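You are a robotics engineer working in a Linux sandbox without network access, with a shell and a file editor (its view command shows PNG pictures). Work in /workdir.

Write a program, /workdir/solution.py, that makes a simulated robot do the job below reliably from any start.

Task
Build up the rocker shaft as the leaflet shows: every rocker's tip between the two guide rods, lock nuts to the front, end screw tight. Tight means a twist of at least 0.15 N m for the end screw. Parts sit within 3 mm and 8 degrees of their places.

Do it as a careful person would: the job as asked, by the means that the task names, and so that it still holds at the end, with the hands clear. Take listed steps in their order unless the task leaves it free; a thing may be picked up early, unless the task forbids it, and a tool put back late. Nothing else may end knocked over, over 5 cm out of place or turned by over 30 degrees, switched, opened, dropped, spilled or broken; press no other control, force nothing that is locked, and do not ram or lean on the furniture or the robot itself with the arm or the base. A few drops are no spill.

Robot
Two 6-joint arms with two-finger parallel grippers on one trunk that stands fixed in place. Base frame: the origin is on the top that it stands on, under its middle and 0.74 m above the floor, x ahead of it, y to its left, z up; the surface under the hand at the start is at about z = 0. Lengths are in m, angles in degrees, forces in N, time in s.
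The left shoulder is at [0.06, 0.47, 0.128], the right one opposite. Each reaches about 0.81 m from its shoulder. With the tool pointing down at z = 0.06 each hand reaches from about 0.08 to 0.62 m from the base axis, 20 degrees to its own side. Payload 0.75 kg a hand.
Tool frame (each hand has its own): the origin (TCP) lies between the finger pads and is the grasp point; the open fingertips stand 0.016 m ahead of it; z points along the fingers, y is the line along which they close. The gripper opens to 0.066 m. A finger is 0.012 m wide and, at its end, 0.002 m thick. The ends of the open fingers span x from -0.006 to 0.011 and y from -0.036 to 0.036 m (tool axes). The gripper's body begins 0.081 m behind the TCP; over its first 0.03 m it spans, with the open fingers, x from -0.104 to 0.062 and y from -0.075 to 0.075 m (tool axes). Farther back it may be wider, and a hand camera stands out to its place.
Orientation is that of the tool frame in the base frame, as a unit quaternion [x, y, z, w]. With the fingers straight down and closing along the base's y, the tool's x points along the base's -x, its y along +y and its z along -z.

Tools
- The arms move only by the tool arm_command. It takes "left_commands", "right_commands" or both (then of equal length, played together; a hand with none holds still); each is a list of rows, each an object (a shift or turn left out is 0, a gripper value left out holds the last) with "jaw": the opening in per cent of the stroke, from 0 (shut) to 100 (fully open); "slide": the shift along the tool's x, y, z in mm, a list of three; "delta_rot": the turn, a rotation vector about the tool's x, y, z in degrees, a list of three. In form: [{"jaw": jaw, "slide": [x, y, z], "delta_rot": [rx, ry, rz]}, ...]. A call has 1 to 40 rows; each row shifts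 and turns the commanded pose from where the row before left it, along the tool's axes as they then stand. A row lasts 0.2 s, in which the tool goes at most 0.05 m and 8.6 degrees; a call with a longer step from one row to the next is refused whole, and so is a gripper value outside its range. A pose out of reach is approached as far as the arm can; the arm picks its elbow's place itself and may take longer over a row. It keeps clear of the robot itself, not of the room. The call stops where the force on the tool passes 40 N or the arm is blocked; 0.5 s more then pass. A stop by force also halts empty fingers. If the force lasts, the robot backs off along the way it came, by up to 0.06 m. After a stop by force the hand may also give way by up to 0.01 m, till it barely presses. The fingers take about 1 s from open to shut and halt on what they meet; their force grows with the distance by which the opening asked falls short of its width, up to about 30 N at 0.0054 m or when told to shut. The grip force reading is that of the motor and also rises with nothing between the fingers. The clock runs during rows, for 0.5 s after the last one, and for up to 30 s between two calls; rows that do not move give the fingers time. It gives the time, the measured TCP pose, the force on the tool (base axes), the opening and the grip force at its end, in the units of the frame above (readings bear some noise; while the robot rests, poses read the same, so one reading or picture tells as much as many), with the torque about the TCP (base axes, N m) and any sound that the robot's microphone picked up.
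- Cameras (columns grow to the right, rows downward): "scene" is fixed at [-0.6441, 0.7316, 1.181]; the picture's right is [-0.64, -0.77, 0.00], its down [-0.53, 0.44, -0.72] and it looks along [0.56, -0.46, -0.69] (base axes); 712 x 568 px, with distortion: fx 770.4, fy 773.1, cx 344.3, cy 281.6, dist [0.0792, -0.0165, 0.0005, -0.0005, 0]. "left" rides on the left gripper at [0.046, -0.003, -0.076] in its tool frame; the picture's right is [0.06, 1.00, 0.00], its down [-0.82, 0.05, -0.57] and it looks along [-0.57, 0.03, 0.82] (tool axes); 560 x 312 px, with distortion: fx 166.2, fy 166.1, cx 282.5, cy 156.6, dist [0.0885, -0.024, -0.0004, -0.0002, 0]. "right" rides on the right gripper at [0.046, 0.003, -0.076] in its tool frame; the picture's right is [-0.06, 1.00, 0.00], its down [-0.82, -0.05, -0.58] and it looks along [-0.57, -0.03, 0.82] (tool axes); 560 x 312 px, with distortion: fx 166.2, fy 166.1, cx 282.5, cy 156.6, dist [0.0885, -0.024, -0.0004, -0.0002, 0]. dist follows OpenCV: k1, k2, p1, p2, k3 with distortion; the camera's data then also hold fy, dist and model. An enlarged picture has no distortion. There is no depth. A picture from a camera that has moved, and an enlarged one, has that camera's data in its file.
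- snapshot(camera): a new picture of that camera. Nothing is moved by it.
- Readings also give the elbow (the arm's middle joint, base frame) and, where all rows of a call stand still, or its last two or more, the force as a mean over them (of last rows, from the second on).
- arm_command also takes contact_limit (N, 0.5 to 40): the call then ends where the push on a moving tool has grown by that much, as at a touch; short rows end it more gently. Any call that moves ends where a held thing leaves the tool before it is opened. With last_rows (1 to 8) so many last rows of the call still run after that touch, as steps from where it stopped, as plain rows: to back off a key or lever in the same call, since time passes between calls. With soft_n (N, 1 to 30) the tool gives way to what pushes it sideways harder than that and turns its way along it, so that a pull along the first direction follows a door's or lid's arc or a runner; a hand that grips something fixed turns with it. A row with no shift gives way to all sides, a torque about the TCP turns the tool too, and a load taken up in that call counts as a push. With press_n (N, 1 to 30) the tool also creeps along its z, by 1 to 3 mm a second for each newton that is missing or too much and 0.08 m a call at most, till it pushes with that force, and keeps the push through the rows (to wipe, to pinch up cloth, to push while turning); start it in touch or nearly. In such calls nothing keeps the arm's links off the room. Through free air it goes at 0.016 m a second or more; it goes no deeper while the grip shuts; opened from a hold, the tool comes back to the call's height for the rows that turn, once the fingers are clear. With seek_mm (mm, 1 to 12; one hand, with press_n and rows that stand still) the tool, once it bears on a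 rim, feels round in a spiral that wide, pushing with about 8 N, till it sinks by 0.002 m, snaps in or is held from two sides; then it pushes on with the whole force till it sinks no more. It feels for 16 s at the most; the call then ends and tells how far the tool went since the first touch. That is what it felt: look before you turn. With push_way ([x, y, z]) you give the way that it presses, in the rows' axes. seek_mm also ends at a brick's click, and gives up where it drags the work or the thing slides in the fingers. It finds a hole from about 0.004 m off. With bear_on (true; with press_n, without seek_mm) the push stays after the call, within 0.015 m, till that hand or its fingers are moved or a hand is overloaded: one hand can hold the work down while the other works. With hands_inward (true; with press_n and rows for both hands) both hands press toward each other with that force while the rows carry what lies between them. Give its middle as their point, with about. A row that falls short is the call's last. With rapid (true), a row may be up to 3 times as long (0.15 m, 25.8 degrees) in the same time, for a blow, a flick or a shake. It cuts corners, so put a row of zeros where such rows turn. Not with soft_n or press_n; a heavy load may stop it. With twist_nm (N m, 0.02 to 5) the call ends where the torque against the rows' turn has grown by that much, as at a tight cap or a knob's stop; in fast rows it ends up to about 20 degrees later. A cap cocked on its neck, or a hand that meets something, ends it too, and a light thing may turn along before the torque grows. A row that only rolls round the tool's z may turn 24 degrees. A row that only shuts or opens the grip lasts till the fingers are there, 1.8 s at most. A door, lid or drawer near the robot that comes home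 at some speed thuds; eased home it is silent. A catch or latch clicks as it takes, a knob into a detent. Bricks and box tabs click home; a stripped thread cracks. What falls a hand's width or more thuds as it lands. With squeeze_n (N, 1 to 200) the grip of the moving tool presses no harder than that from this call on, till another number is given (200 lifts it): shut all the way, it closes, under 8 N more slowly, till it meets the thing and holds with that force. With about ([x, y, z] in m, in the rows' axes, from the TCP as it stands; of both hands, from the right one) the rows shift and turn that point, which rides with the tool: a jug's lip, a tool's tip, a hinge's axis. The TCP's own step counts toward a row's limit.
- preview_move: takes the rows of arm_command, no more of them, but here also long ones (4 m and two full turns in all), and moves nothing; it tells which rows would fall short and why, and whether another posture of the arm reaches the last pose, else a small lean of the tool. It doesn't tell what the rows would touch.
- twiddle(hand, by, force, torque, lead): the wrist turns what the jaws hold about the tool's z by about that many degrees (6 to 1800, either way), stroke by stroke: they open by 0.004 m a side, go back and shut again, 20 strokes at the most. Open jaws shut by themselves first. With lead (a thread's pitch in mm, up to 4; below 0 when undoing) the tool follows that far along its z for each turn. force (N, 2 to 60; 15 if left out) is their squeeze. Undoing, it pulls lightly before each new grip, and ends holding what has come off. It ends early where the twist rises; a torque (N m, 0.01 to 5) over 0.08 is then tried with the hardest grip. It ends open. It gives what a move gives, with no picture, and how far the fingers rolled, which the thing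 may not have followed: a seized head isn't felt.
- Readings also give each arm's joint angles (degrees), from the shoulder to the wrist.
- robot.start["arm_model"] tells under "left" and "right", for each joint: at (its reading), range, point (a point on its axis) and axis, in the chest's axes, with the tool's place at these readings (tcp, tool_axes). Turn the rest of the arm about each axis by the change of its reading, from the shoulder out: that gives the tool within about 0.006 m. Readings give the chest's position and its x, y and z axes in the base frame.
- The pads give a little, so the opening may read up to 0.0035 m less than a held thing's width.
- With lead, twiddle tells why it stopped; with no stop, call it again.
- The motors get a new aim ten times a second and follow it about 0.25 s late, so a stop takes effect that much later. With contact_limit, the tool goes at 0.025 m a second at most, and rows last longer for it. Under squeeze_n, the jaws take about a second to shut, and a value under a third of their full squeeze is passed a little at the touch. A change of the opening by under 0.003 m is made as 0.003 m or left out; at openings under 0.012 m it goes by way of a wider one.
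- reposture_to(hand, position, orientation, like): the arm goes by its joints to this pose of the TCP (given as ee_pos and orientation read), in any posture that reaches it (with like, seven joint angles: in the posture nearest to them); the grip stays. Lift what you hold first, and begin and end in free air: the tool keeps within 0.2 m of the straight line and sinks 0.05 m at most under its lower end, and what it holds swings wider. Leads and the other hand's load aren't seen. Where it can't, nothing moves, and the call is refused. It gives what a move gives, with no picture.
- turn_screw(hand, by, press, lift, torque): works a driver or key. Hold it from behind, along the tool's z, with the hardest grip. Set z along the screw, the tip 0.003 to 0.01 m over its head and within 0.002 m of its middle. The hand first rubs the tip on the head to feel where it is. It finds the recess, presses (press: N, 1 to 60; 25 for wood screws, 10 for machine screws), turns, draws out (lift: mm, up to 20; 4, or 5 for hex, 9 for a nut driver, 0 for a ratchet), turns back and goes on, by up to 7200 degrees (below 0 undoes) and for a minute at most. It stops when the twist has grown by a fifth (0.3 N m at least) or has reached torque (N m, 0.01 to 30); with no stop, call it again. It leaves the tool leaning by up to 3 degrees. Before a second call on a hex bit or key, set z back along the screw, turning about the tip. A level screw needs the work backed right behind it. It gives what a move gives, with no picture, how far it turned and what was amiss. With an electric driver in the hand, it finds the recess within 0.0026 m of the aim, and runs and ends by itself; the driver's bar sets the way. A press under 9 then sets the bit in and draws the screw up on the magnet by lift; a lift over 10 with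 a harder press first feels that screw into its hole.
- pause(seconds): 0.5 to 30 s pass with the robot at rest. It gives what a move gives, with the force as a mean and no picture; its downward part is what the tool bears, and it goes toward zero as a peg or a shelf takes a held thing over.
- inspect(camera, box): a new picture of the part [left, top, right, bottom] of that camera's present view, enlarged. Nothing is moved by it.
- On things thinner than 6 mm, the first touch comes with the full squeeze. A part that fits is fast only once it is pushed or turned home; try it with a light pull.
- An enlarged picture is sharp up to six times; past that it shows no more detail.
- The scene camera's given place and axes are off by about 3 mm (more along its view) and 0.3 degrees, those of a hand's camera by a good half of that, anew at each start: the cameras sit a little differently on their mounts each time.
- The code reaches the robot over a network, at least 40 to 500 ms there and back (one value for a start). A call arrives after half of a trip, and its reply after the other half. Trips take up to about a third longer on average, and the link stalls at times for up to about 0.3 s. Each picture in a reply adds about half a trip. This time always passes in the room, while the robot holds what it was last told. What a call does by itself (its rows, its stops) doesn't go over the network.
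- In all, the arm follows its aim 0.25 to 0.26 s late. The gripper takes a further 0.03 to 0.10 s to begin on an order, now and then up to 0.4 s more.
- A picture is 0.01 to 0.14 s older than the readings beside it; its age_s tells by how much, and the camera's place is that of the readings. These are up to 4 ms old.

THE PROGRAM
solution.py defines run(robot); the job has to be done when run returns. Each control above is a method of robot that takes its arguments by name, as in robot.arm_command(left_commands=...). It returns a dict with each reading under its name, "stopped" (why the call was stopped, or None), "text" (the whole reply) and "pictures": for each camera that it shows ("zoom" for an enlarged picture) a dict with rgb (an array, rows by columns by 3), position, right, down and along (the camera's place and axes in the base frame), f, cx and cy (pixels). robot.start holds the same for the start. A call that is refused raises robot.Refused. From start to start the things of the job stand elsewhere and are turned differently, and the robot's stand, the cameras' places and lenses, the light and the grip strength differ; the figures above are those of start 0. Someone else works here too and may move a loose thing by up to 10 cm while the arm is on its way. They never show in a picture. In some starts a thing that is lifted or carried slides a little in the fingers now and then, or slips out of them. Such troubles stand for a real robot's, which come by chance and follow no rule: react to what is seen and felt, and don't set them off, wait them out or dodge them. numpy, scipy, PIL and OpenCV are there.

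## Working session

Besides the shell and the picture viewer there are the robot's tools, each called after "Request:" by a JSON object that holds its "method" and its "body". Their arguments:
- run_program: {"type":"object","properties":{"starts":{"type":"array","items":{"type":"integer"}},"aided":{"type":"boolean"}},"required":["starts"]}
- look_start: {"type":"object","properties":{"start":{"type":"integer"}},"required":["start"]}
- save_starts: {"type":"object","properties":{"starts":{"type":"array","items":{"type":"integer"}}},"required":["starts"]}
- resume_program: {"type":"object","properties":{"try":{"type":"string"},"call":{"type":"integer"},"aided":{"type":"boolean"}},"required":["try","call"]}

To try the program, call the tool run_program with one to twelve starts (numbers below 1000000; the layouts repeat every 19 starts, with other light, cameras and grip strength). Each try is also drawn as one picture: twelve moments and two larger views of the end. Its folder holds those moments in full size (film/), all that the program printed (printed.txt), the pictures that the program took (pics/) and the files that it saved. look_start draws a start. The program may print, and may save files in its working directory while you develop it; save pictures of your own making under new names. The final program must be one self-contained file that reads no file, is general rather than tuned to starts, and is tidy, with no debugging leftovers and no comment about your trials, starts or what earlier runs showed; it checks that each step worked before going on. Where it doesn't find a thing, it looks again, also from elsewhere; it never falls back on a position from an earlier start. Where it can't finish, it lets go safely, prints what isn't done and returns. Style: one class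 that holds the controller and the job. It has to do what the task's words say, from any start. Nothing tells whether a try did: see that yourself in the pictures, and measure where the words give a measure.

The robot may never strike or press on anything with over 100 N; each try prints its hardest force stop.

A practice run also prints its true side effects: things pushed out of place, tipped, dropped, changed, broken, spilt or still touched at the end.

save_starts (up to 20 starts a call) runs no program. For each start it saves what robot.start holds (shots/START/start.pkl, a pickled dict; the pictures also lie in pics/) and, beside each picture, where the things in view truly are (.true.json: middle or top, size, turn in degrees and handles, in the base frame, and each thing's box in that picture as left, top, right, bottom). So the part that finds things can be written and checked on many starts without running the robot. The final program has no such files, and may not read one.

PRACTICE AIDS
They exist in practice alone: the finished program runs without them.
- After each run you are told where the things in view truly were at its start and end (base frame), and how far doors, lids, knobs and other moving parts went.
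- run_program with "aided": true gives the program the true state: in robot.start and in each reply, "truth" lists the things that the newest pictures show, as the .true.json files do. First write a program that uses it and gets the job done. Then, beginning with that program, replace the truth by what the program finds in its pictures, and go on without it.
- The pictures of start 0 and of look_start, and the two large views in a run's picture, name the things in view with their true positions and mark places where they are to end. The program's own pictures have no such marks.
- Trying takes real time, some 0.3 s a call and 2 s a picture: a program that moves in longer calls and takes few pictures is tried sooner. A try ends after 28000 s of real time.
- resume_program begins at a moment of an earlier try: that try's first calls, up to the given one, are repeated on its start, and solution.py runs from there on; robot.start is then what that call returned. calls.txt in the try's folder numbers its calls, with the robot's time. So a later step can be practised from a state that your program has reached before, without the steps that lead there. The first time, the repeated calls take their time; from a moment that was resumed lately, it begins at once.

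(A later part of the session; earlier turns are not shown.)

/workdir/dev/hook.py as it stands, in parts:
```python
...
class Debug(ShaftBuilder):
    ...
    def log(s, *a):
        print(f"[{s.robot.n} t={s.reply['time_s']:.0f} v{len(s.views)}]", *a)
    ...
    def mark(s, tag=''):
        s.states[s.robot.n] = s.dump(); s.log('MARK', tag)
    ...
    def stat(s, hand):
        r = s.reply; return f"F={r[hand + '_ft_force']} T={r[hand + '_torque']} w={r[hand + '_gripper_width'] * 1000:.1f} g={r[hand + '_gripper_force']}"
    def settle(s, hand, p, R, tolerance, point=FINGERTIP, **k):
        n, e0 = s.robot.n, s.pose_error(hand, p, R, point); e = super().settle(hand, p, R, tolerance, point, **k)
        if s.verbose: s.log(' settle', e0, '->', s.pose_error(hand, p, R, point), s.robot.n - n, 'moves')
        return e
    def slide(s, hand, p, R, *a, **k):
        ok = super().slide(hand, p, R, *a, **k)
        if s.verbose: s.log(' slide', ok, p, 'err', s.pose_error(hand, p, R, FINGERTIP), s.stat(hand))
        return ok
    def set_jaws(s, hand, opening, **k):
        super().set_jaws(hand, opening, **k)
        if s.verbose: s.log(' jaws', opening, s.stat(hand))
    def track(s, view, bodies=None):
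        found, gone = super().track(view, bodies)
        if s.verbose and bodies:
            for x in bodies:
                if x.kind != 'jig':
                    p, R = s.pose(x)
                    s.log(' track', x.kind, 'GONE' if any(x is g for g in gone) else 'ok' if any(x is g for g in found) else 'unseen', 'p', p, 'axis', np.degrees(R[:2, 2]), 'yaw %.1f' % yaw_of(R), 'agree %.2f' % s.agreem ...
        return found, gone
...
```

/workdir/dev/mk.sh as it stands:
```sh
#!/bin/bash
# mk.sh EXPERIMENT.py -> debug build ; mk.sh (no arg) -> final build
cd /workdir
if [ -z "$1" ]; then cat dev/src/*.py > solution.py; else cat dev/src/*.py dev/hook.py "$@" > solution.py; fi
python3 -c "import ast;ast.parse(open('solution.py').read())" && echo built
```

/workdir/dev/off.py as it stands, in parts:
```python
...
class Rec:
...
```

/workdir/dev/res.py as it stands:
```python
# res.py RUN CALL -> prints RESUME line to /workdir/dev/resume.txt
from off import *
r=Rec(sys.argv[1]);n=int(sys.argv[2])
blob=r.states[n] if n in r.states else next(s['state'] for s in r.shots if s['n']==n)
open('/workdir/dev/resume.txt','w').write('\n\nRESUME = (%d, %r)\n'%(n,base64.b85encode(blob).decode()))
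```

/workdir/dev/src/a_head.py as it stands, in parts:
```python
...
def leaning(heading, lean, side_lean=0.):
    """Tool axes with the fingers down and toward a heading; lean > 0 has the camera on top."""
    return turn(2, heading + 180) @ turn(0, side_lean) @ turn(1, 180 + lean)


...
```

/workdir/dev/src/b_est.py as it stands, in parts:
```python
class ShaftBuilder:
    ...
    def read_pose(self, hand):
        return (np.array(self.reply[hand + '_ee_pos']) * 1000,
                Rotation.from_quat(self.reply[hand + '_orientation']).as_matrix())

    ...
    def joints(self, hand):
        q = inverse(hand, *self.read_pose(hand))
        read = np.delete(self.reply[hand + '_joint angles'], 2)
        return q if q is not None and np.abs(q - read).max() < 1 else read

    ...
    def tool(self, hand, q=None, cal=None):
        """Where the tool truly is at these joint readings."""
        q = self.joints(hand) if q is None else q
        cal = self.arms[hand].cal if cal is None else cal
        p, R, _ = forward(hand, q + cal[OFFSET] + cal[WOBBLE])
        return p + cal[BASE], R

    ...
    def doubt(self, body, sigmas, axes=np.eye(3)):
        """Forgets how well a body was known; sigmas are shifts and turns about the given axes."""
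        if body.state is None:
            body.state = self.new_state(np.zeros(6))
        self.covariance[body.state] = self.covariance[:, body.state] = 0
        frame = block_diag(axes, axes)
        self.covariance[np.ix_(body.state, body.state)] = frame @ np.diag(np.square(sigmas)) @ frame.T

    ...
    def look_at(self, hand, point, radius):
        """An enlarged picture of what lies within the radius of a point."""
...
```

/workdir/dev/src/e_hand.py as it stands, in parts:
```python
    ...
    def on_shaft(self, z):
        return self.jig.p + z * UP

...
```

View /workdir/v/a.png

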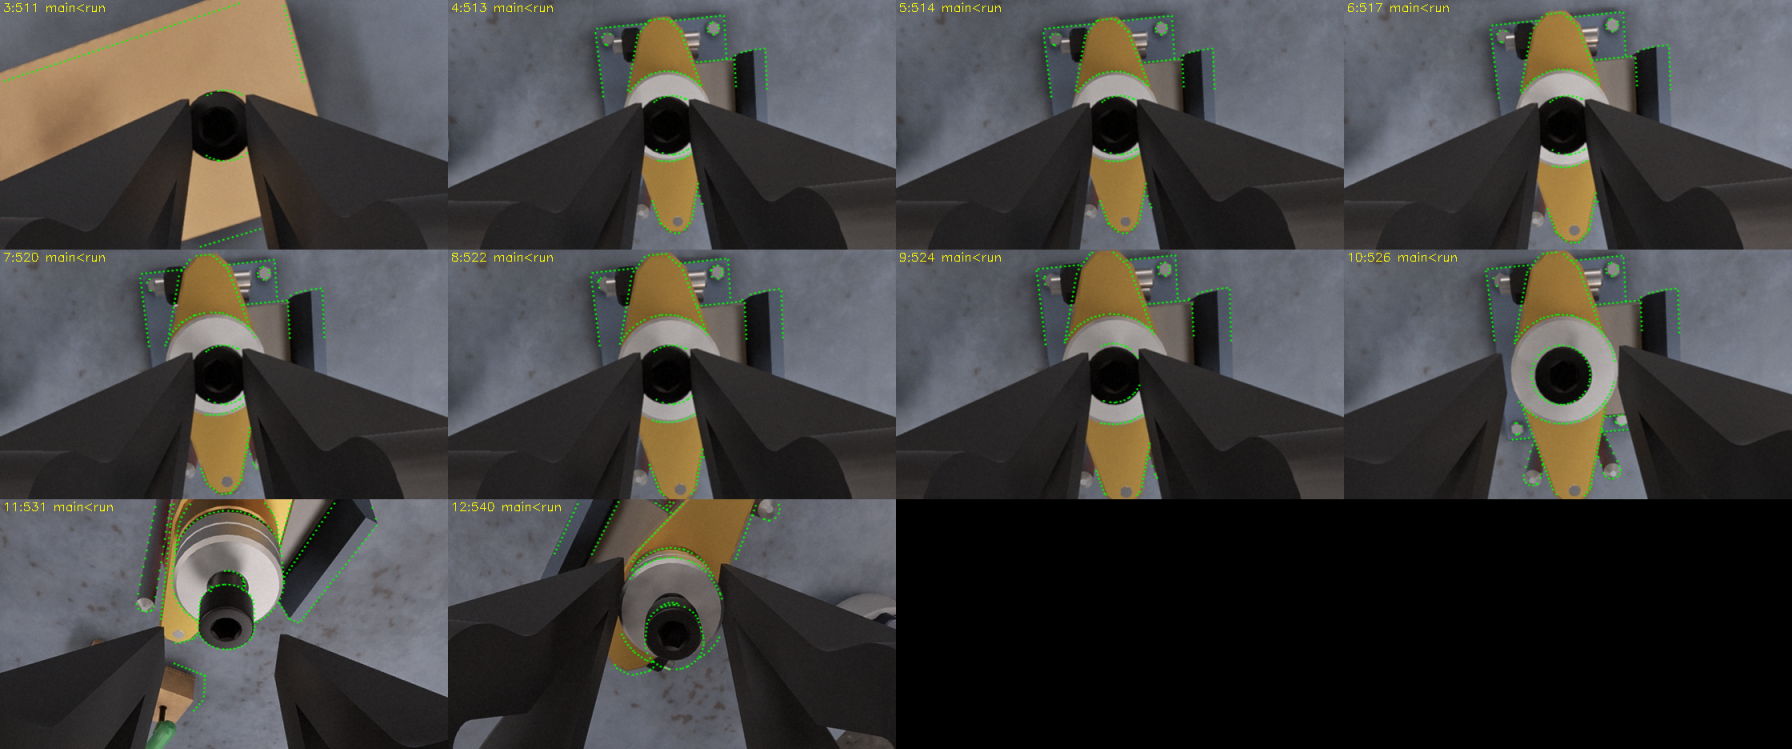

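```bash
cd /workdir/dev; python3 - <<'E'
from off import *
r=Rec('021')
for n,name,kw,rep in r.calls:
    if n in(537,538): print(n,name,{k:v for k,v in rep.items() if k not in('truth','text') and not k.startswith('right')});print(rep['text'][:900])
E
tail -8 ../runs/021_start7/calls.txt; ls ../runs/021_start7/film
```

```text
537 arm_command {'stopped': None, 'time_s': 938.3, 'left_ee_pos': [0.2507, 0.0019, 0.2905], 'left_orientation': [0.566, 0.817, -0.039, 0.104], 'left_ft_force': [-4.7, 15.9, -8.8], 'left_torque': [-0.03, 0.08, -0.13], 'left_gripper_width': 0.025, 'left_gripper_force': 0.1, 'left_joint angles': [69.1, 26.0, 0.0, 41.7, -3.1, 100.0, -1.3], 'left_elbow': [0.1261, 0.2969, 0.3711], "left joints allow a turn about the tool's z of": [170.0, -170.0], 'chest position': [-0.0002, -0.0001, 0.1279], 'chest axes': [[1.0, 0.0, 0.0], [0.0, 1.0, 0.0], [0.0, 0.0, 1.0]]}
time_s: 938.3
left_ee_pos: [0.2507, 0.0019, 0.2905]
left_orientation: [0.566, 0.817, -0.039, 0.104]
left_ft_force: [-4.7, 15.9, -8.8]
left_torque: [-0.03, 0.08, -0.13]
left_gripper_width: 0.025
left_gripper_force: 0.1
left_joint angles: [69.1, 26.0, 0.0, 41.7, -3.1, 100.0, -1.3]
left_elbow: [0.1261, 0.2969, 0.3711]
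right_ee_pos: [0.2128, -0.3607, 0.3412]
right_orientation: [0.687, 0.703, 0.111, -0.147]
right_ft_force: [1.0, 2.9, 1.9]
right_torque: [-0.07, -0.01, -0.09]
right_gripper_width: 0.026
right_gripper_force: 0.0
right_joint angles: [13.0, -32.3, 0.0, 100.0, 22.5, 109.1, 109.7]
right_elbow: [-0.0469, -0.4948, 0.4131]
left joints allow a turn about the tool's z of: [170.0, -170.0]
chest position: [-0.0002, -0.0001, 0.1279]
chest axes: [[1.0, 0.0, 0.0], [0.0, 1.0, 0.0], [0.0, 0.0, 1.0]]
538 twiddle {'stopped': None, 'time_s': 1024.5, 'left_ee_pos': [0.2515, -0.0002, 0.2667], 'left_orientation': [0.845, -0.524, 0.096, 0.038], 'left_ft_force': [-0.6, 1.1, -3.6], 'left_mean force': [0.37, -1.27, -2.46], 'left_torque': [-0.09, -0.09, 0.14], 'left_gripper_width': 0.0657, 'left_gripper_force': 0.0, 'left_joint angles': [69.1, 25.1, 0.0, 47.9, -3.3, 95.5, -175.1], 'left_elbow': [0.1251, 0.3009, 0.374], 'chest position': [-0.0002, -0.0001, 0.1279], 'chest axes': [[1.0, 0.0, 0.0], [0.0, 1.0, 0.0], [0.0, 0.0, 1.0]], 'fingers rolled': 122.0, 'strokes': 6}
time_s: 1024.5
left_ee_pos: [0.2515, -0.0002, 0.2667]
left_orientation: [0.845, -0.524, 0.096, 0.038]
left_ft_force: [-0.6, 1.1, -3.6]
left_mean force: [0.37, -1.27, -2.46]
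left_torque: [-0.09, -0.09, 0.14]
left_gripper_width: 0.0657
left_gripper_force: 0.0
left_joint angles: [69.1, 25.1, 0.0, 47.9, -3.3, 95.5, -175.1]
left_elbow: [0.1251, 0.3009, 0.374]
right_ee_pos: [0.212, -0.3613, 0.3413]
right_orientation: [0.687, 0.703, 0.112, -0.147]
right_ft_force: [0.6, 0.2, 0.6]
right_mean force: [0.04, 0.16, 0.06]
right_torque: [-0.02, 0.01, -0.03]
right_gripper_width: 0.026
right_gripper_force: 0.0
right_joint angles: [12.8, -32.5, 0.0, 100.1, 22.6, 109.2, 109.5]
right_elbow: [-0.0482, -0.495, 0.413]
chest position: [-0.0002, -0.0001, 0.1279]
chest axes: [[1.0, 0.0, 0.0], [0.0, 1.0, 0.0], [0.0, 0.0, 1.0]]
fingers rolled: 122.0
strokes: 6
535 935.7 s arm_command
536 937.0 s arm_command
537 938.3 s arm_command
538 1024.5 s twiddle
539 1028.1 s arm_command
540 1028.5 s inspect
541 1029.8 s reposture_to
542 1037.1 s arm_command
00_869s.png
01_869s.png
02_915s.png
03_915s.png
04_915s.png
05_915s.png
06_1025s.png
07_1025s.png
08_1025s.png
09_1025s.png
10_1037s.png
11_1037s.png
```

View /workdir/runs/021_start7/film.png

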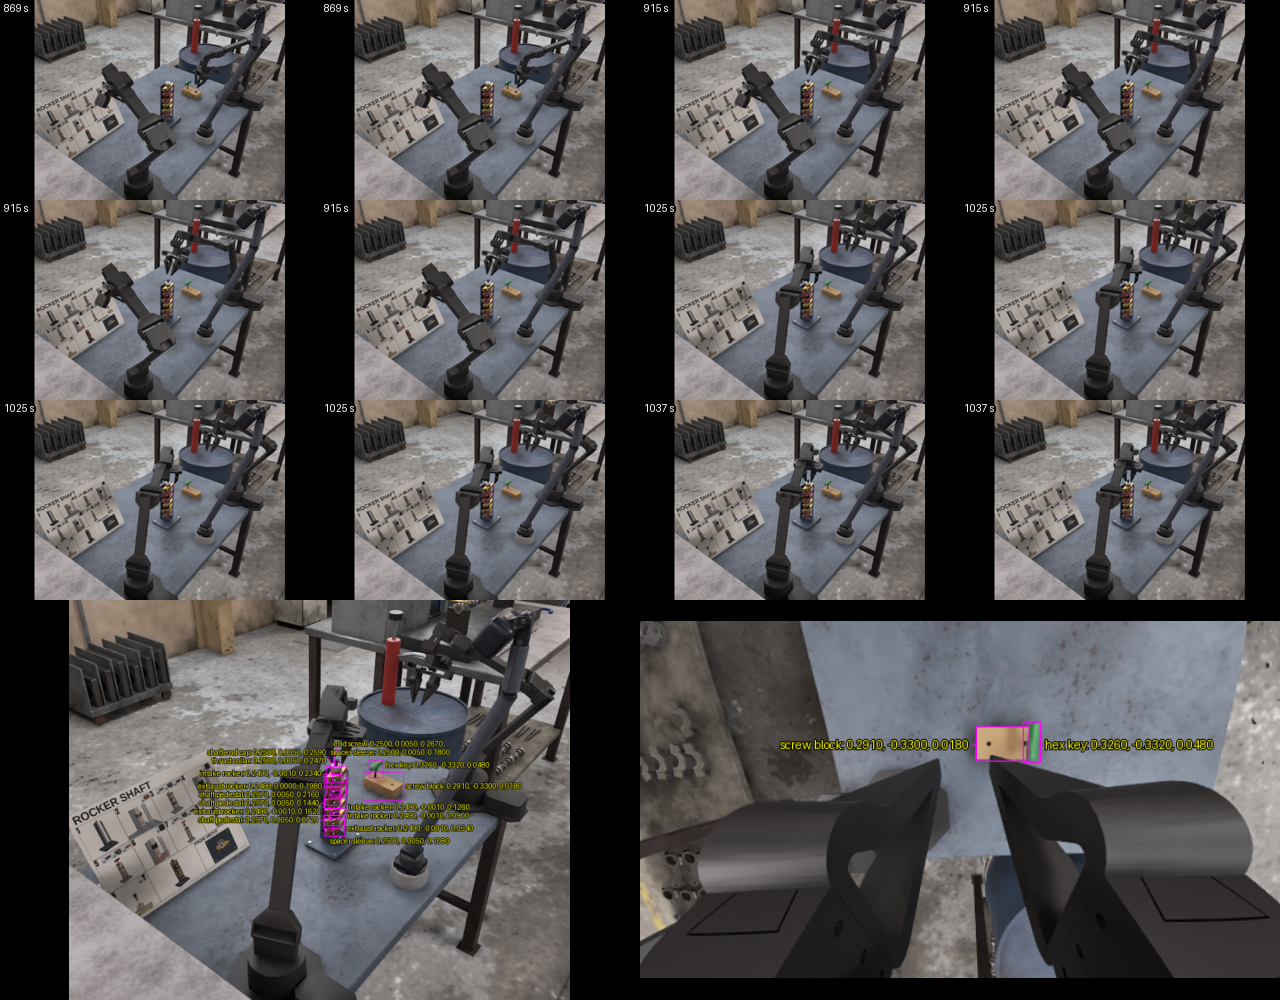

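```bash
cd /workdir/dev; cat > e6.py <<'E'


def main(b):
    hand = 'left'
    screw = next(x for x in b.bodies if x.kind == 'screw')
    tr = lambda: [(t['centre'][2], t['yaw'], t['tilt']) for t in b.robot.truth if t['name'] in ('end screw', 'shaft end cap')]
    R = leaning(112, -12)
    b.set_jaws(hand, 22)
    b.slide(hand, b.on_shaft(276) - R @ [0.5, 0, 16.3], R, 4)
    b.track(b.look_at(hand, screw.p, 30), [screw, b.jig])
    b.settle(hand, b.on_shaft(270) - R @ [0.5, 0, 16.3], R, 1.0)
    b.mark('ready')
    def roll(angle, **k):
        n = int(abs(angle) // k.pop('step', 23)) + 1
        b.reply = b.robot.arm_command(left_commands=[{'delta_rot': [0, 0, angle / n]}] * n + [{}] * 2, **k)
        b.log('roll', angle, b.reply['stopped'], b.joints(hand), 'tip', b.tool(hand)[0] + b.tool(hand)[1][:, 2] * 16.3, b.stat(hand), b.reply.get('left_mean force'))
    roll(-80)
    for k in range(17):
        b.set_jaws(hand, 0, squeeze_n=10 if k < 12 else 200)
        q6 = b.joints(hand)[5]
        roll(160, twist_nm=0.25)
        turned = abs(b.joints(hand)[5] - q6)
        b.set_jaws(hand, 21)
        roll(-turned if b.reply['stopped'] or turned < 150 else -160)
        if k % 2 or k > 11:
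            b.doubt(screw, [.1, .1, 4, .1, .1, .1])
            b.track(b.look_at(hand, screw.p, 30), [screw, b.jig]); b.log(tr())
        b.mark('stroke')
E
python3 res.py 021 531; ./mk.sh dev/resume.txt dev/e6.py
```

```text
built
```

Request:
{"method": "resume_program", "body": {"try": "runs/021_start7", "call": 531, "aided": true}}

```text
start 7: the program ran to its end; ended at 1089 s after 85 calls; force stops 0; side effects: rs intake2 was dropped, not set down; rs exhaust2 was dropped, not set down; rs stand2 was dropped, not set down; picture: runs/022_start7/film.png
truly, at the start (base frame, m): thrust collar middle [0.097, -0.033, 0.005], turned -120.0 degrees; exhaust rocker middle [0.124, 0.127, 0.008], turned -63.0 degrees; shaft pedestal middle [0.143, -0.201, 0.01], turned -114.0 degrees; intake rocker middle [0.2, 0.155, 0.008], turned -93.0 degrees; spacer sleeve middle [0.088, -0.121, 0.01], turned -106.0 degrees; intake rocker middle [0.267, 0.147, 0.008], turned -75.0 degrees; shaft pedestal middle [0.264, -0.183, 0.01], turned -77.0 degrees; exhaust rocker middle [0.211, 0.269, 0.008], turned -80.0 degrees; spacer sleeve middle [0.167, -0.272, 0.01], turned -98.0 degrees; exhaust rocker middle [0.334, 0.253, 0.008], turned -87.0 degrees; shaft pedestal middle [0.431, -0.16, 0.01], turned -104.0 degrees; intake rocker middle [0.342, 0.09, 0.008], turned -79.0 degrees; thrust collar middle [0.368, -0.086, 0.005], turned -73.0 degrees; shaft end cap middle [0.415, -0.227, 0.006], turned -56.0 degrees; end screw middle [0.257, -0.327, 0.031], turned -95.0 degrees; hex key middle [0.327, -0.332, 0.048], turned -95.0 degrees
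truly, at the end (base frame, m): thrust collar middle [0.25, 0.005, 0.247], turned -166.0 degrees; exhaust rocker middle [0.248, 0.0, 0.198], turned -95.0 degrees; shaft pedestal middle [0.257, 0.005, 0.144], turned -90.0 degrees; intake rocker middle [0.249, -0.001, 0.126], turned -92.0 degrees; spacer sleeve middle [0.25, 0.005, 0.18], turned 144.0 degrees; intake rocker middle [0.249, -0.001, 0.234], turned -91.0 degrees; shaft pedestal middle [0.257, 0.005, 0.216], turned -91.0 degrees; exhaust rocker middle [0.249, -0.001, 0.162], turned -90.0 degrees; spacer sleeve middle [0.25, 0.005, 0.108], turned 119.0 degrees; exhaust rocker middle [0.249, -0.001, 0.054], turned -89.0 degrees; shaft pedestal middle [0.257, 0.005, 0.072], turned -90.0 degrees; intake rocker middle [0.249, -0.001, 0.09], turned -90.0 degrees; shaft end cap middle [0.25, 0.005, 0.259], turned -141.0 degrees; end screw middle [0.25, 0.005, 0.26], turned 108.0 degrees; hex key middle [0.326, -0.332, 0.048], turned -94.0 degrees; screw block middle [0.291, -0.33, 0.018], turned -94.0 degrees
T=[0.0, -0.09, 0.04] w=10.9 g=26.1
   [613 arm_command] stopped in row 3 (left hand): the held thing left the tool; the commanded pose is now the measured one stopped in row 3 (left hand): the held thing left the tool; the commanded pose is now the measured one
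[613 t=1085 v11] roll 160 stopped in row 3 (left hand): the held thing left the tool; the commanded pose is now the measured one [70.01 25.84 43.09 -3.1  99.37 23.13] tip [242.    -0.41 269.08] F=[4.5, -10.2, 5.8] T=[-0.03, -0.07, -0.11] w=0.0 g=18.2 None
[614 t=1087 v11]  jaws 21 F=[2.1, -9.6, 6.3] T=[-0.08, 0.03, -0.09] w=20.8 g=0.1
[615 t=1089 v11] roll -55.457341768717214 None [ 70.43  25.83  43.16  -2.95 100.22  78.63] tip [236.86   1.16 268.17] F=[-3.5, 9.5, -7.1] T=[-0.03, -0.11, -0.12] w=21.0 g=0.2 [-2.85, 5.24, -4.69]
[616 t=1089 v12]  track screw unseen p [249.37   2.84 272.16] axis [-0.  0.] yaw -0.0 agree 0.57   jig [249.25   1.68]
[616 t=1089 v12] [(0.259, -141.0, 0), (0.26, 108.0, 0)]
[616 t=1089 v12] MARK stroke
```

```bash
cd /workdir; grep -v '^$' runs/022_start7/printed.txt | grep -v MARK | grep -v "jaws 21" | cut -c1-210 | head -90
```

```text
[532 t=931 v0]  jaws 22 F=[-4.4, 12.3, -7.5] T=[0.08, 0.02, 0.1] w=21.0 g=0.1
[533 t=933 v0]  slide True [248.11   4.31 292.09] err [-2.33 -0.83  0.11  0.09  0.03 -0.11] F=[-3.5, 9.8, -5.8] T=[0.05, 0.04, -0.16] w=21.0 g=0.1
[534 t=933 v1]  track screw unseen p [249.37   2.84 272.16] axis [-0.  0.] yaw -0.0 agree 0.93   jig [249.22   1.65]
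[536 t=937 v1]  settle [-2.24 -0.7  -6.06  0.13  0.02 -0.12] -> [ 0.43  0.62 -0.32  0.31 -0.11  0.22] 2 moves
[537 t=939 v1] roll -80 None [69.24 25.64 43.35 -3.31 98.23 78.22] tip [249.87  -1.2  270.56] F=[1.9, -3.5, 4.9] T=[0.16, 0.0, -0.12] w=21.0 g=0.1 [1.26, -0.76, 2.22]
[538 t=940 v1]  jaws 0 F=[-4.5, 14.5, -3.1] T=[-0.08, -0.05, -0.17] w=13.2 g=7.9
[539 t=943 v1] roll 160 None [ 69.21  25.84  43.13  -3.02  99.18 -81.13] tip [248.21   0.92 269.27] F=[1.2, -3.5, 6.0] T=[0.1, 0.18, 0.13] w=13.0 g=9.8 [0.39, 0.58, 4.19]
[541 t=947 v1] roll -160 None [69.28 25.79 43.16 -3.13 98.8  78.4 ] tip [248.47  -0.27 269.76] F=[-3.9, 12.1, -6.6] T=[0.06, 0.1, -0.14] w=21.0 g=0.0 [-4.28, 12.45, -7.32]
[542 t=949 v1]  jaws 0 F=[0.7, -0.1, 5.2] T=[0.12, 0.13, -0.12] w=13.4 g=7.7
[543 t=951 v1] roll 160 None [ 69.42  25.81  43.18  -3.17  99.16 -80.99] tip [246.94   0.55 269.24] F=[-0.7, 0.0, 5.8] T=[-0.01, 0.04, 0.14] w=12.8 g=8.4 [-1.48, 2.74, 3.62]
[545 t=955 v1] roll -160 None [69.31 25.87 43.21 -3.1  98.67 78.09] tip [248.26  -0.97 268.87] F=[-4.5, 13.1, -7.6] T=[-0.09, -0.05, -0.14] w=20.8 g=0.0 [-2.88, 9.81, -6.03]
[546 t=955 v2]  track screw unseen p [249.37   2.84 272.16] axis [-0.  0.] yaw -0.0 agree 0.55   jig [249.22   1.65]
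[546 t=955 v2] [(0.259, -165.0, 0), (0.266, -175.0, 0)]
[547 t=958 v2]  jaws 0 F=[1.5, -2.3, 5.3] T=[0.26, 0.0, -0.03] w=13.4 g=7.8
[548 t=961 v2] roll 160 None [ 69.26  26.1   42.9   -3.3   99.58 -81.2 ] tip [249.24   1.91 267.7 ] F=[-7.6, 18.2, -5.1] T=[-0.07, 0.0, 0.15] w=12.8 g=10.6 [-4.87, 13.42, -3.42]
[550 t=965 v2] roll -160 None [69.31 26.19 42.78 -3.17 98.9  78.42] tip [249.38  -1.18 268.16] F=[-1.1, 4.3, -2.7] T=[-0.03, 0.04, -0.17] w=21.0 g=0.0 [-1.65, 5.53, -2.9]
[551 t=967 v2]  jaws 0 F=[-0.1, 3.7, 1.2] T=[0.06, -0.1, -0.1] w=13.4 g=7.6
[552 t=970 v2] roll 160 None [ 69.49  26.13  42.92  -3.12  99.46 -80.81] tip [246.89   0.5  267.44] F=[-5.5, 14.6, -3.3] T=[-0.14, 0.05, 0.11] w=12.6 g=8.1 [-4.85, 11.3, -2.13]
[554 t=974 v2] roll -160 None [69.38 26.09 43.06 -3.28 98.69 78.36] tip [249.2   -1.28 267.64] F=[0.8, -1.3, 1.0] T=[0.19, -0.02, -0.14] w=20.8 g=0.1 [-0.56, 3.1, -2.03]
[555 t=974 v3]  track screw unseen p [249.37   2.84 272.16] axis [-0.  0.] yaw -0.0 agree 0.61   jig [249.22   1.65]
[555 t=974 v3] [(0.259, -141.0, 0), (0.265, -116.0, 0)]
[556 t=976 v3]  jaws 0 F=[-4.3, 14.0, -1.6] T=[0.04, -0.18, -0.1] w=13.4 g=7.9
[557 t=979 v3] roll 160 None [ 69.21  26.1   43.01  -3.32  99.47 -80.99] tip [249.74   1.9  267.2 ] F=[0.7, -2.7, 6.9] T=[0.36, 0.08, 0.23] w=13.0 g=10.0 [0.02, 0.22, 4.86]
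[559 t=983 v3] roll -160 None [69.34 26.13 42.91 -3.19 98.94 78.31] tip [249.07  -0.75 267.85] F=[-3.4, 10.6, -7.1] T=[-0.11, 0.01, -0.15] w=21.0 g=0.1 [-1.44, 5.13, -3.63]
[560 t=985 v3]  jaws 0 F=[-3.1, 11.7, -0.3] T=[-0.05, -0.14, -0.12] w=13.4 g=7.6
[561 t=987 v3] roll 160 None [ 69.37  26.05  43.14  -2.98  99.32 -80.85] tip [247.35   0.77 267.07] F=[1.3, -5.9, 7.8] T=[0.1, 0.06, 0.15] w=12.6 g=8.8 [0.92, -3.74, 6.13]
[563 t=992 v3] roll -160 None [69.32 26.07 42.64 -3.47 98.95 78.34] tip [250.27  -0.59 269.91] F=[1.5, -0.7, 2.1] T=[0.19, -0.02, -0.08] w=20.8 g=0.3 [-1.1, 5.48, -2.62]
[564 t=992 v4]  track screw unseen p [249.37   2.84 272.16] axis [-0.  0.] yaw -0.0 agree 0.66   jig [249.24   1.66]
[564 t=992 v4] [(0.259, -141.0, 0), (0.264, -52.0, 0)]
[565 t=994 v4]  jaws 0 F=[-4.2, 13.9, -1.7] T=[-0.03, -0.1, -0.16] w=13.4 g=7.1
[566 t=997 v4] roll 160 None [ 69.61  26.2   42.72  -3.03  99.61 -80.67] tip [245.27   0.03 267.7 ] F=[-4.7, 9.3, 0.9] T=[-0.12, -0.02, 0.2] w=12.6 g=9.3 [-5.7, 12.27, -1.32]
[568 t=1000 v4] roll -160 None [69.2  26.21 42.68 -3.38 98.91 78.36] tip [250.85  -0.68 268.36] F=[3.2, -4.2, 3.8] T=[0.15, 0.06, -0.11] w=20.8 g=0.1 [2.2, -3.32, 2.96]
[569 t=1002 v4]  jaws 0 F=[-5.0, 13.5, -1.5] T=[-0.06, -0.16, 0.09] w=13.2 g=8.3
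[570 t=1005 v4] roll 160 None [ 69.56  25.91  43.27  -3.1   99.22 -80.94] tip [245.79   0.47 267.49] F=[-6.1, 14.2, -3.6] T=[-0.1, 0.13, 0.14] w=12.8 g=8.9 [-1.92, 2.71, 3.39]
[572 t=1009 v4] roll -160 None [69.28 25.93 43.31 -3.37 98.56 78.24] tip [249.94  -0.49 267.57] F=[-1.3, 7.8, -5.1] T=[-0.04, -0.07, -0.13] w=20.8 g=0.1 [-1.11, 5.26, -3.27]
[573 t=1009 v5]  track screw unseen p [249.37   2.84 272.16] axis [-0.  0.] yaw -0.0 agree 0.56   jig [249.24   1.66]
[573 t=1009 v5] [(0.259, -141.0, 0), (0.263, 79.0, 0)]
[574 t=1011 v5]  jaws 0 F=[-5.3, 12.8, -0.5] T=[-0.06, -0.09, -0.16] w=13.4 g=7.4
[575 t=1014 v5] roll 160 None [ 69.55  26.08  43.06  -3.1   99.37 -81.07] tip [246.01   0.3  267.09] F=[-6.1, 16.8, -5.1] T=[-0.12, 0.1, 0.14] w=12.8 g=9.9 [-4.21, 10.15, -1.16]
[577 t=1018 v5] roll -160 None [69.29 26.03 42.99 -3.32 98.66 78.02] tip [249.86  -1.02 268.39] F=[2.6, -3.3, 3.7] T=[0.16, -0.01, -0.11] w=21.0 g=0.7 [0.42, -0.09, 0.65]
[578 t=1020 v5]  jaws 0 F=[-4.8, 13.2, -1.7] T=[-0.07, -0.18, 0.08] w=13.2 g=8.4
[579 t=1022 v5] roll 160 None [ 69.45  26.05  42.93  -3.1   99.53 -80.95] tip [246.71   1.   267.89] F=[-0.8, -0.4, 3.5] T=[0.04, 0.09, 0.13] w=12.8 g=8.5 [-1.09, 1.38, 3.72]
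[581 t=1026 v5] roll -160 None [69.36 25.95 43.03 -3.35 98.61 78.54] tip [249.37  -1.13 268.88] F=[4.6, -8.2, 7.0] T=[0.18, 0.07, -0.16] w=21.0 g=1.0 [1.19, -1.36, 2.3]
[582 t=1026 v6]  track screw unseen p [249.37   2.84 272.16] axis [-0.  0.] yaw -0.0 agree 0.45   jig [249.24   1.66]
[582 t=1026 v6] [(0.259, -141.0, 0), (0.262, -165.0, 0)]
[583 t=1029 v6]  jaws 0 F=[-2.5, 10.5, -0.2] T=[-0.02, -0.16, -0.07] w=13.4 g=8.4
[584 t=1033 v6] roll 160 None [ 69.36  25.92  43.08  -3.34  99.48 -80.85] tip [248.07   2.   268.25] F=[-2.8, 7.0, -0.4] T=[0.13, 0.17, 0.11] w=12.4 g=10.7 [-2.09, 7.04, 1.25]
[586 t=1037 v6] roll -160 None [69.3  25.82 43.28 -3.43 98.45 78.35] tip [250.1   -0.65 268.77] F=[2.3, -1.3, 2.2] T=[0.0, 0.0, -0.14] w=21.4 g=0.8 [2.27, -3.29, 3.32]
[587 t=1039 v6]  jaws 0 F=[-0.6, 6.2, -0.2] T=[-0.03, -0.1, -0.12] w=13.2 g=7.1
[588 t=1042 v6] roll 160 None [ 69.3   26.06  42.81  -3.18  99.62 -81.24] tip [248.14   1.69 268.48] F=[-2.6, 5.9, -0.8] T=[-0.06, -0.04, 0.17] w=12.8 g=9.0 [-1.23, 3.42, 2.0]
[590 t=1046 v6] roll -160 None [69.3  26.01 42.87 -3.68 98.62 78.5 ] tip [251.17  -0.83 269.33] F=[3.4, -7.6, 6.8] T=[0.14, 0.12, -0.15] w=21.0 g=0.2 [2.92, -4.53, 4.57]
[591 t=1046 v7]  track screw unseen p [249.37   2.84 272.16] axis [-0.  0.] yaw -0.0 agree 0.69   jig [249.25   1.68]
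[591 t=1046 v7] [(0.259, -141.0, 0), (0.261, -94.0, 0)]
[592 t=1048 v7]  jaws 0 F=[-1.6, 9.4, -0.1] T=[0.03, -0.11, -0.01] w=12.4 g=26.3
[593 t=1051 v7] roll 160 None [ 69.46  25.95  42.85  -3.21  99.58 -80.97] tip [246.8    1.48 269.25] F=[-1.8, 7.3, 0.6] T=[0.02, 0.17, 0.07] w=10.9 g=26.2 [-3.03, 7.89, -0.07]
[595 t=1055 v7] roll -160 None [69.33 25.97 43.01 -3.36 98.71 78.39] tip [249.52  -0.61 268.85] F=[0.5, 1.5, 0.0] T=[0.13, 0.06, -0.15] w=21.0 g=0.2 [-0.94, 4.43, -2.23]
[596 t=1055 v8]  track screw unseen p [249.37   2.84 272.16] axis [-0.  0.] yaw -0.0 agree 0.63   jig [249.25   1.68]
[596 t=1055 v8] [(0.259, -141.0, 0), (0.261, 128.0, 0)]
[597 t=1057 v8]  jaws 0 F=[3.1, -5.5, 8.8] T=[0.35, 0.09, -0.02] w=12.6 g=25.2
[598 t=1060 v8] roll 160 None [ 69.24  25.93  43.08  -3.42  99.57 -81.14] tip [249.25   2.91 268.21] F=[3.3, -8.7, 12.2] T=[0.42, 0.29, 0.13] w=12.4 g=26.1 [2.48, -5.83, 10.08]
[600 t=1064 v8] roll -160 None [69.28 25.92 43.14 -3.18 98.55 78.16] tip [249.38  -0.95 268.69] F=[2.8, -5.1, 4.6] T=[0.16, 0.05, -0.14] w=21.4 g=0.6 [0.82, -0.63, 1.48]
[601 t=1064 v9]  track screw unseen p [249.37   2.84 272.16] axis [-0.  0.] yaw -0.0 agree 0.65   jig [249.25   1.68]
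[601 t=1064 v9] [(0.259, -141.0, 0), (0.26, -37.0, 0)]
[602 t=1066 v9]  jaws 0 F=[0.2, 1.5, 3.8] T=[0.22, -0.07, -0.06] w=12.4 g=25.8
[603 t=1068 v9] roll 160 None [ 69.28  25.81  43.32  -3.29  99.34 -81.17] tip [248.54   2.47 268.04] F=[-2.3, 6.0, -0.1] T=[0.13, 0.09, 0.15] w=10.9 g=26.0 [-2.38, 6.99, 1.16]
[605 t=1072 v9] roll -160 None [69.33 25.93 43.   -3.31 98.66 78.18] tip [249.33  -0.85 269.37] F=[2.6, -3.9, 5.8] T=[0.16, 0.11, -0.17] w=21.2 g=0.3 [-0.63, 2.94, -0.97]
[606 t=1072 v10]  track screw unseen p [249.37   2.84 272.16] axis [-0.  0.] yaw -0.0 agree 0.51   jig [249.25   1.68]
[606 t=1072 v10] [(0.259, -141.0, 0), (0.26, -178.0, 0)]
[607 t=1074 v10]  jaws 0 F=[-7.0, 19.4, -5.1] T=[-0.01, -0.13, -0.04] w=12.2 g=26.1
[608 t=1078 v10] roll 160 None [ 70.    25.93  42.97  -2.88  99.3  -81.04] tip [241.53  -1.35 269.02] F=[-3.1, 5.2, -0.4] T=[0.01, 0.09, 0.13] w=11.3 g=26.1 [-4.03, 5.21, -0.13]
[610 t=1082 v10] roll -160 None [69.35 25.92 42.97 -3.33 98.7  78.42] tip [249.24  -0.74 269.56] F=[0.0, 2.8, -1.2] T=[-0.09, -0.02, -0.16] w=21.2 g=0.0 [-0.68, 2.34, -1.0]
[611 t=1082 v11]  track screw unseen p [249.37   2.84 272.16] axis [-0.  0.] yaw -0.0 agree 0.60   jig [249.25   1.68]
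[611 t=1082 v11] [(0.259, -141.0, 0), (0.26, 108.0, 0)]
[612 t=1084 v11]  jaws 0 F=[-3.0, 9.5, 0.7] T=[0.0, -0.09, 0.04] w=10.9 g=26.1
   [613 arm_command] stopped in row 3 (left hand): the held thing left the tool; the commanded pose is now the measured one stopped in row 3 (left hand): the held thing left the tool; the commanded pose is now 
[613 t=1085 v11] roll 160 stopped in row 3 (left hand): the held thing left the tool; the commanded pose is now the measured one [70.01 25.84 43.09 -3.1  99.37 23.13] tip [242.    -0.41 269.08] F=[4.5, -10.2, 5
[615 t=1089 v11] roll -55.457341768717214 None [ 70.43  25.83  43.16  -2.95 100.22  78.63] tip [236.86   1.16 268.17] F=[-3.5, 9.5, -7.1] T=[-0.03, -0.11, -0.12] w=21.0 g=0.2 [-2.85, 5.24, -4.69]
[616 t=1089 v12]  track screw unseen p [249.37   2.84 272.16] axis [-0.  0.] yaw -0.0 agree 0.57   jig [249.25   1.68]
[616 t=1089 v12] [(0.259, -141.0, 0), (0.26, 108.0, 0)]
```

```bash
cd /workdir/dev; cat > e7.py <<'E'


def main(b):
    hand = 'left'
    b.verbose = False
    screw = next(x for x in b.bodies if x.kind == 'screw')
    tr = lambda: [(t['centre'][2], t['yaw'], t['tilt']) for t in b.robot.truth if t['name'] in ('end screw', 'shaft end cap')]
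    total = [0]
    def roll(angle, **k):
        n = int(abs(angle) // 23) + 1
        b.reply = b.robot.arm_command(left_commands=[{'delta_rot': [0, 0, angle / n]}] * n, **k)
        total[0] += angle
        p, R = b.tool(hand)
        b.log('%4.0f' % total[0], 'lag %.2f' % (total[0] + b.joints(hand)[5] - q6), 'Tz %.2f' % (b.reply['left_torque'] @ b.read_pose(hand)[1][:, 2]), 'head', (b.on_shaft(270) - p) @ R, b.stat(hand))
    q6 = b.joints(hand)[5]
    b.set_jaws(hand, 0, squeeze_n=200)
    roll(30); roll(15)
    for k in range(24): roll(2.5)
    b.set_jaws(hand, 21)
    b.look_at(hand, screw.p, 30); b.log(tr())
    roll(-45)
    b.set_jaws(hand, 0, squeeze_n=200)
    for k in range(14): roll(1.5)
    b.set_jaws(hand, 21)
    b.look_at(hand, screw.p, 30); b.log(tr())
    b.mark()
E
python3 res.py 022 606; ./mk.sh dev/resume.txt dev/e7.py
```

```text
built
```

Request:
{"method": "resume_program", "body": {"try": "runs/022_start7", "call": 606, "aided": true}}

```text
start 7: the program ran to its end; ended at 1125 s after 47 calls; force stops 0; side effects: rs intake2 was dropped, not set down; rs exhaust2 was dropped, not set down; rs stand2 was dropped, not set down; picture: runs/023_start7/film.png
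truly, at the start (base frame, m): thrust collar middle [0.097, -0.033, 0.005], turned -120.0 degrees; exhaust rocker middle [0.124, 0.127, 0.008], turned -63.0 degrees; shaft pedestal middle [0.143, -0.201, 0.01], turned -114.0 degrees; intake rocker middle [0.2, 0.155, 0.008], turned -93.0 degrees; spacer sleeve middle [0.088, -0.121, 0.01], turned -106.0 degrees; intake rocker middle [0.267, 0.147, 0.008], turned -75.0 degrees; shaft pedestal middle [0.264, -0.183, 0.01], turned -77.0 degrees; exhaust rocker middle [0.211, 0.269, 0.008], turned -80.0 degrees; spacer sleeve middle [0.167, -0.272, 0.01], turned -98.0 degrees; exhaust rocker middle [0.334, 0.253, 0.008], turned -87.0 degrees; shaft pedestal middle [0.431, -0.16, 0.01], turned -104.0 degrees; intake rocker middle [0.342, 0.09, 0.008], turned -79.0 degrees; thrust collar middle [0.368, -0.086, 0.005], turned -73.0 degrees; shaft end cap middle [0.415, -0.227, 0.006], turned -56.0 degrees; end screw middle [0.257, -0.327, 0.031], turned -95.0 degrees; hex key middle [0.327, -0.332, 0.048], turned -95.0 degrees
truly, at the end (base frame, m): thrust collar middle [0.25, 0.005, 0.247], turned -166.0 degrees; exhaust rocker middle [0.248, 0.0, 0.198], turned -95.0 degrees; shaft pedestal middle [0.257, 0.005, 0.144], turned -90.0 degrees; intake rocker middle [0.249, -0.001, 0.126], turned -92.0 degrees; spacer sleeve middle [0.25, 0.005, 0.18], turned 144.0 degrees; intake rocker middle [0.249, -0.001, 0.234], turned -91.0 degrees; shaft pedestal middle [0.257, 0.005, 0.216], turned -91.0 degrees; exhaust rocker middle [0.249, -0.001, 0.162], turned -90.0 degrees; spacer sleeve middle [0.25, 0.005, 0.108], turned 119.0 degrees; exhaust rocker middle [0.249, -0.001, 0.054], turned -89.0 degrees; shaft pedestal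 middle [0.257, 0.005, 0.072], turned -90.0 degrees; intake rocker middle [0.249, -0.001, 0.09], turned -90.0 degrees; shaft end cap middle [0.25, 0.005, 0.259], turned -142.0 degrees; end screw middle [0.25, 0.005, 0.26], turned 104.0 degrees; hex key middle [0.326, -0.332, 0.048], turned -94.0 degrees; screw block middle [0.291, -0.33, 0.018], turned -94.0 degrees
 Tz -0.30 head [ 1.92 -0.78 14.98] F=[-4.5, 12.0, -1.9] T=[-0.1, 0.06, 0.28] w=11.5 g=26.3
[645 t=1117 v1]   72 lag 0.93 Tz -0.35 head [ 1.86 -0.74 14.99] F=[-2.5, 6.0, 0.8] T=[0.08, -0.05, 0.38] w=11.5 g=26.1
[646 t=1118 v1]   74 lag 1.07 Tz -0.30 head [ 1.92 -0.73 14.98] F=[-5.4, 13.3, -3.7] T=[-0.13, 0.02, 0.29] w=11.5 g=26.5
[647 t=1119 v1]   75 lag 1.09 Tz -0.30 head [ 2.16 -0.68 14.91] F=[2.8, -4.6, 5.8] T=[0.17, 0.03, 0.32] w=11.8 g=26.0
[648 t=1120 v1]   76 lag 1.20 Tz -0.28 head [ 2.25 -0.68 14.88] F=[4.6, -10.9, 12.2] T=[0.22, 0.11, 0.3] w=11.8 g=26.1
[649 t=1121 v1]   78 lag 1.06 Tz -0.27 head [ 2.38 -0.57 14.85] F=[2.9, -8.5, 8.7] T=[0.13, 0.17, 0.26] w=11.8 g=26.0
[650 t=1122 v1]   80 lag 1.38 Tz -0.27 head [ 2.49 -0.59 14.92] F=[0.4, 0.4, 1.1] T=[0.02, 0.19, 0.24] w=11.8 g=25.6
[651 t=1123 v1]   81 lag 1.27 Tz -0.28 head [ 2.65 -0.72 14.87] F=[4.6, -10.9, 11.1] T=[0.16, 0.2, 0.27] w=12.0 g=26.3
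[653 t=1124 v2] [(0.259, -142.0, 0), (0.26, 104.0, 0)]
[653 t=1124 v2] MARK
```

```bash
cd /workdir; grep -v '^$' runs/023_start7/printed.txt | grep -v MARK | cut -c1-170 | head -90
```

```text
[608 t=1075 v0]   30 lag 1.23 Tz -0.19 head [ 0.23 -1.08 15.07] F=[-0.8, 1.1, 3.6] T=[0.3, 0.01, 0.23] w=10.9 g=25.4
[609 t=1076 v0]   45 lag 1.06 Tz -0.24 head [-0.01 -0.95 15.09] F=[-5.3, 11.5, 0.6] T=[0.02, -0.05, 0.26] w=10.7 g=26.0
[610 t=1077 v0]   48 lag 1.27 Tz -0.22 head [-0.04 -0.97 15.07] F=[-4.8, 12.2, 0.5] T=[-0.06, 0.08, 0.2] w=10.7 g=26.1
[611 t=1078 v0]   50 lag 1.24 Tz -0.31 head [-0.06 -0.97 15.06] F=[0.2, 2.1, 4.5] T=[0.29, 0.19, 0.32] w=10.7 g=26.1
[612 t=1080 v0]   52 lag 1.24 Tz -0.30 head [-0.07 -0.89 15.06] F=[-2.2, 4.3, 1.6] T=[0.24, 0.18, 0.31] w=10.7 g=26.2
[613 t=1081 v0]   55 lag 1.42 Tz -0.31 head [-0.01 -0.82 15.12] F=[-1.4, 3.0, 2.0] T=[0.27, 0.22, 0.31] w=10.7 g=25.8
[614 t=1082 v0]   58 lag 1.17 Tz -0.28 head [ 0.09 -0.82 15.11] F=[2.2, -6.2, 10.5] T=[0.29, 0.21, 0.29] w=10.9 g=25.8
[615 t=1083 v0]   60 lag 1.41 Tz -0.31 head [ 0.2  -0.69 15.19] F=[0.7, -0.9, 4.1] T=[0.23, 0.22, 0.31] w=10.9 g=26.3
[616 t=1084 v0]   62 lag 1.26 Tz -0.36 head [-0.   -0.73 15.  ] F=[0.7, -2.3, 5.1] T=[0.22, 0.19, 0.36] w=11.1 g=26.3
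[617 t=1085 v0]   65 lag 1.03 Tz -0.29 head [ 0.24 -0.65 15.06] F=[1.7, -3.0, 5.0] T=[0.29, 0.16, 0.31] w=11.3 g=25.9
[618 t=1086 v0]   68 lag 1.35 Tz -0.27 head [ 0.39 -0.67 15.01] F=[0.1, 1.8, 3.6] T=[0.22, 0.14, 0.28] w=11.5 g=25.6
[619 t=1088 v0]   70 lag 0.98 Tz -0.32 head [ 0.69 -0.37 15.25] F=[0.9, -2.8, 4.7] T=[0.27, 0.16, 0.33] w=11.5 g=25.8
[620 t=1089 v0]   72 lag 1.46 Tz -0.28 head [ 0.88 -0.39 15.22] F=[1.4, -4.3, 4.8] T=[0.15, 0.14, 0.28] w=11.8 g=25.5
[621 t=1090 v0]   75 lag 1.14 Tz -0.29 head [ 0.99 -0.27 15.29] F=[-4.5, 12.2, -4.0] T=[-0.04, -0.09, 0.31] w=11.8 g=25.9
[622 t=1091 v0]   78 lag 1.06 Tz -0.24 head [ 1.21 -0.21 15.25] F=[-0.4, 2.4, 0.1] T=[0.15, 0.05, 0.26] w=12.0 g=26.0
[623 t=1092 v0]   80 lag 1.16 Tz -0.24 head [ 1.46 -0.4  15.28] F=[0.7, 1.8, 1.4] T=[0.13, 0.2, 0.23] w=12.0 g=26.2
[624 t=1093 v0]   82 lag 1.26 Tz -0.26 head [ 1.64 -0.4  15.24] F=[-0.9, 0.9, 1.9] T=[0.1, 0.1, 0.26] w=12.0 g=25.9
[625 t=1094 v0]   85 lag 1.05 Tz -0.27 head [ 1.91 -0.25 15.21] F=[-1.7, 1.8, 1.1] T=[0.12, 0.1, 0.27] w=12.0 g=25.8
[626 t=1095 v0]   88 lag 1.11 Tz -0.23 head [ 2.41 -0.32 14.99] F=[4.3, -11.4, 10.3] T=[0.17, 0.15, 0.23] w=12.0 g=25.9
[627 t=1096 v0]   90 lag 1.24 Tz -0.20 head [ 2.65 -0.24 14.95] F=[4.9, -12.9, 11.5] T=[0.17, 0.14, 0.2] w=12.0 g=25.7
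[628 t=1097 v0]   92 lag 0.83 Tz -0.23 head [ 2.41 -0.22 15.  ] F=[-5.0, 14.0, -3.8] T=[-0.2, -0.03, 0.21] w=12.0 g=25.5
[629 t=1098 v0]   95 lag 0.86 Tz -0.16 head [ 2.5  -0.17 15.01] F=[5.3, -12.0, 11.6] T=[0.17, 0.11, 0.17] w=11.8 g=25.5
[630 t=1100 v0]   98 lag 0.81 Tz -0.16 head [ 2.24  0.29 15.2 ] F=[-4.4, 13.5, -4.0] T=[-0.19, 0.02, 0.14] w=11.8 g=25.7
[631 t=1101 v0]  100 lag 1.04 Tz -0.16 head [ 2.38  0.33 15.09] F=[5.2, -11.9, 11.4] T=[0.2, 0.13, 0.17] w=11.5 g=26.2
[632 t=1102 v0]  102 lag 0.81 Tz -0.11 head [ 2.62  0.35 15.12] F=[-5.2, 12.5, -2.9] T=[-0.13, -0.04, 0.1] w=11.5 g=25.4
[633 t=1103 v0]  105 lag 0.90 Tz -0.10 head [ 2.76  0.43 15.11] F=[2.9, -5.4, 6.3] T=[0.17, 0.06, 0.11] w=11.3 g=25.3
[635 t=1104 v1] [(0.259, -142.0, 0), (0.26, 107.0, 0)]
[636 t=1106 v1]   60 lag -0.13 Tz 0.11 head [ 1.93  2.23 16.06] F=[0.7, -2.8, 3.1] T=[0.19, -0.04, -0.08] w=21.2 g=0.0
[638 t=1108 v1]   62 lag 1.05 Tz -0.37 head [ 2.07 -0.96 14.9 ] F=[-4.0, 10.2, -1.0] T=[0.06, -0.06, 0.4] w=10.9 g=26.3
[639 t=1110 v1]   63 lag 1.14 Tz -0.31 head [ 2.03 -1.   14.91] F=[-5.5, 14.5, -4.0] T=[-0.08, -0.04, 0.31] w=10.9 g=26.3
[640 t=1111 v1]   64 lag 1.12 Tz -0.34 head [ 2.01 -0.95 14.89] F=[-5.1, 15.6, -4.1] T=[-0.11, 0.07, 0.32] w=11.1 g=26.0
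[641 t=1112 v1]   66 lag 1.09 Tz -0.34 head [ 1.94 -0.91 14.89] F=[-0.3, 2.9, 0.6] T=[0.03, 0.12, 0.33] w=11.1 g=25.7
[642 t=1113 v1]   68 lag 1.01 Tz -0.20 head [ 1.94 -0.85 14.86] F=[-2.9, 8.9, -0.2] T=[0.02, 0.09, 0.19] w=11.3 g=26.0
[643 t=1114 v1]   69 lag 1.06 Tz -0.27 head [ 1.93 -0.89 14.98] F=[-5.2, 15.0, -5.0] T=[-0.11, 0.04, 0.26] w=11.3 g=26.2
[644 t=1116 v1]   70 lag 0.95 Tz -0.30 head [ 1.92 -0.78 14.98] F=[-4.5, 12.0, -1.9] T=[-0.1, 0.06, 0.28] w=11.5 g=26.3
[645 t=1117 v1]   72 lag 0.93 Tz -0.35 head [ 1.86 -0.74 14.99] F=[-2.5, 6.0, 0.8] T=[0.08, -0.05, 0.38] w=11.5 g=26.1
[646 t=1118 v1]   74 lag 1.07 Tz -0.30 head [ 1.92 -0.73 14.98] F=[-5.4, 13.3, -3.7] T=[-0.13, 0.02, 0.29] w=11.5 g=26.5
[647 t=1119 v1]   75 lag 1.09 Tz -0.30 head [ 2.16 -0.68 14.91] F=[2.8, -4.6, 5.8] T=[0.17, 0.03, 0.32] w=11.8 g=26.0
[648 t=1120 v1]   76 lag 1.20 Tz -0.28 head [ 2.25 -0.68 14.88] F=[4.6, -10.9, 12.2] T=[0.22, 0.11, 0.3] w=11.8 g=26.1
[649 t=1121 v1]   78 lag 1.06 Tz -0.27 head [ 2.38 -0.57 14.85] F=[2.9, -8.5, 8.7] T=[0.13, 0.17, 0.26] w=11.8 g=26.0
[650 t=1122 v1]   80 lag 1.38 Tz -0.27 head [ 2.49 -0.59 14.92] F=[0.4, 0.4, 1.1] T=[0.02, 0.19, 0.24] w=11.8 g=25.6
[651 t=1123 v1]   81 lag 1.27 Tz -0.28 head [ 2.65 -0.72 14.87] F=[4.6, -10.9, 11.1] T=[0.16, 0.2, 0.27] w=12.0 g=26.3
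[653 t=1124 v2] [(0.259, -142.0, 0), (0.26, 104.0, 0)]
```

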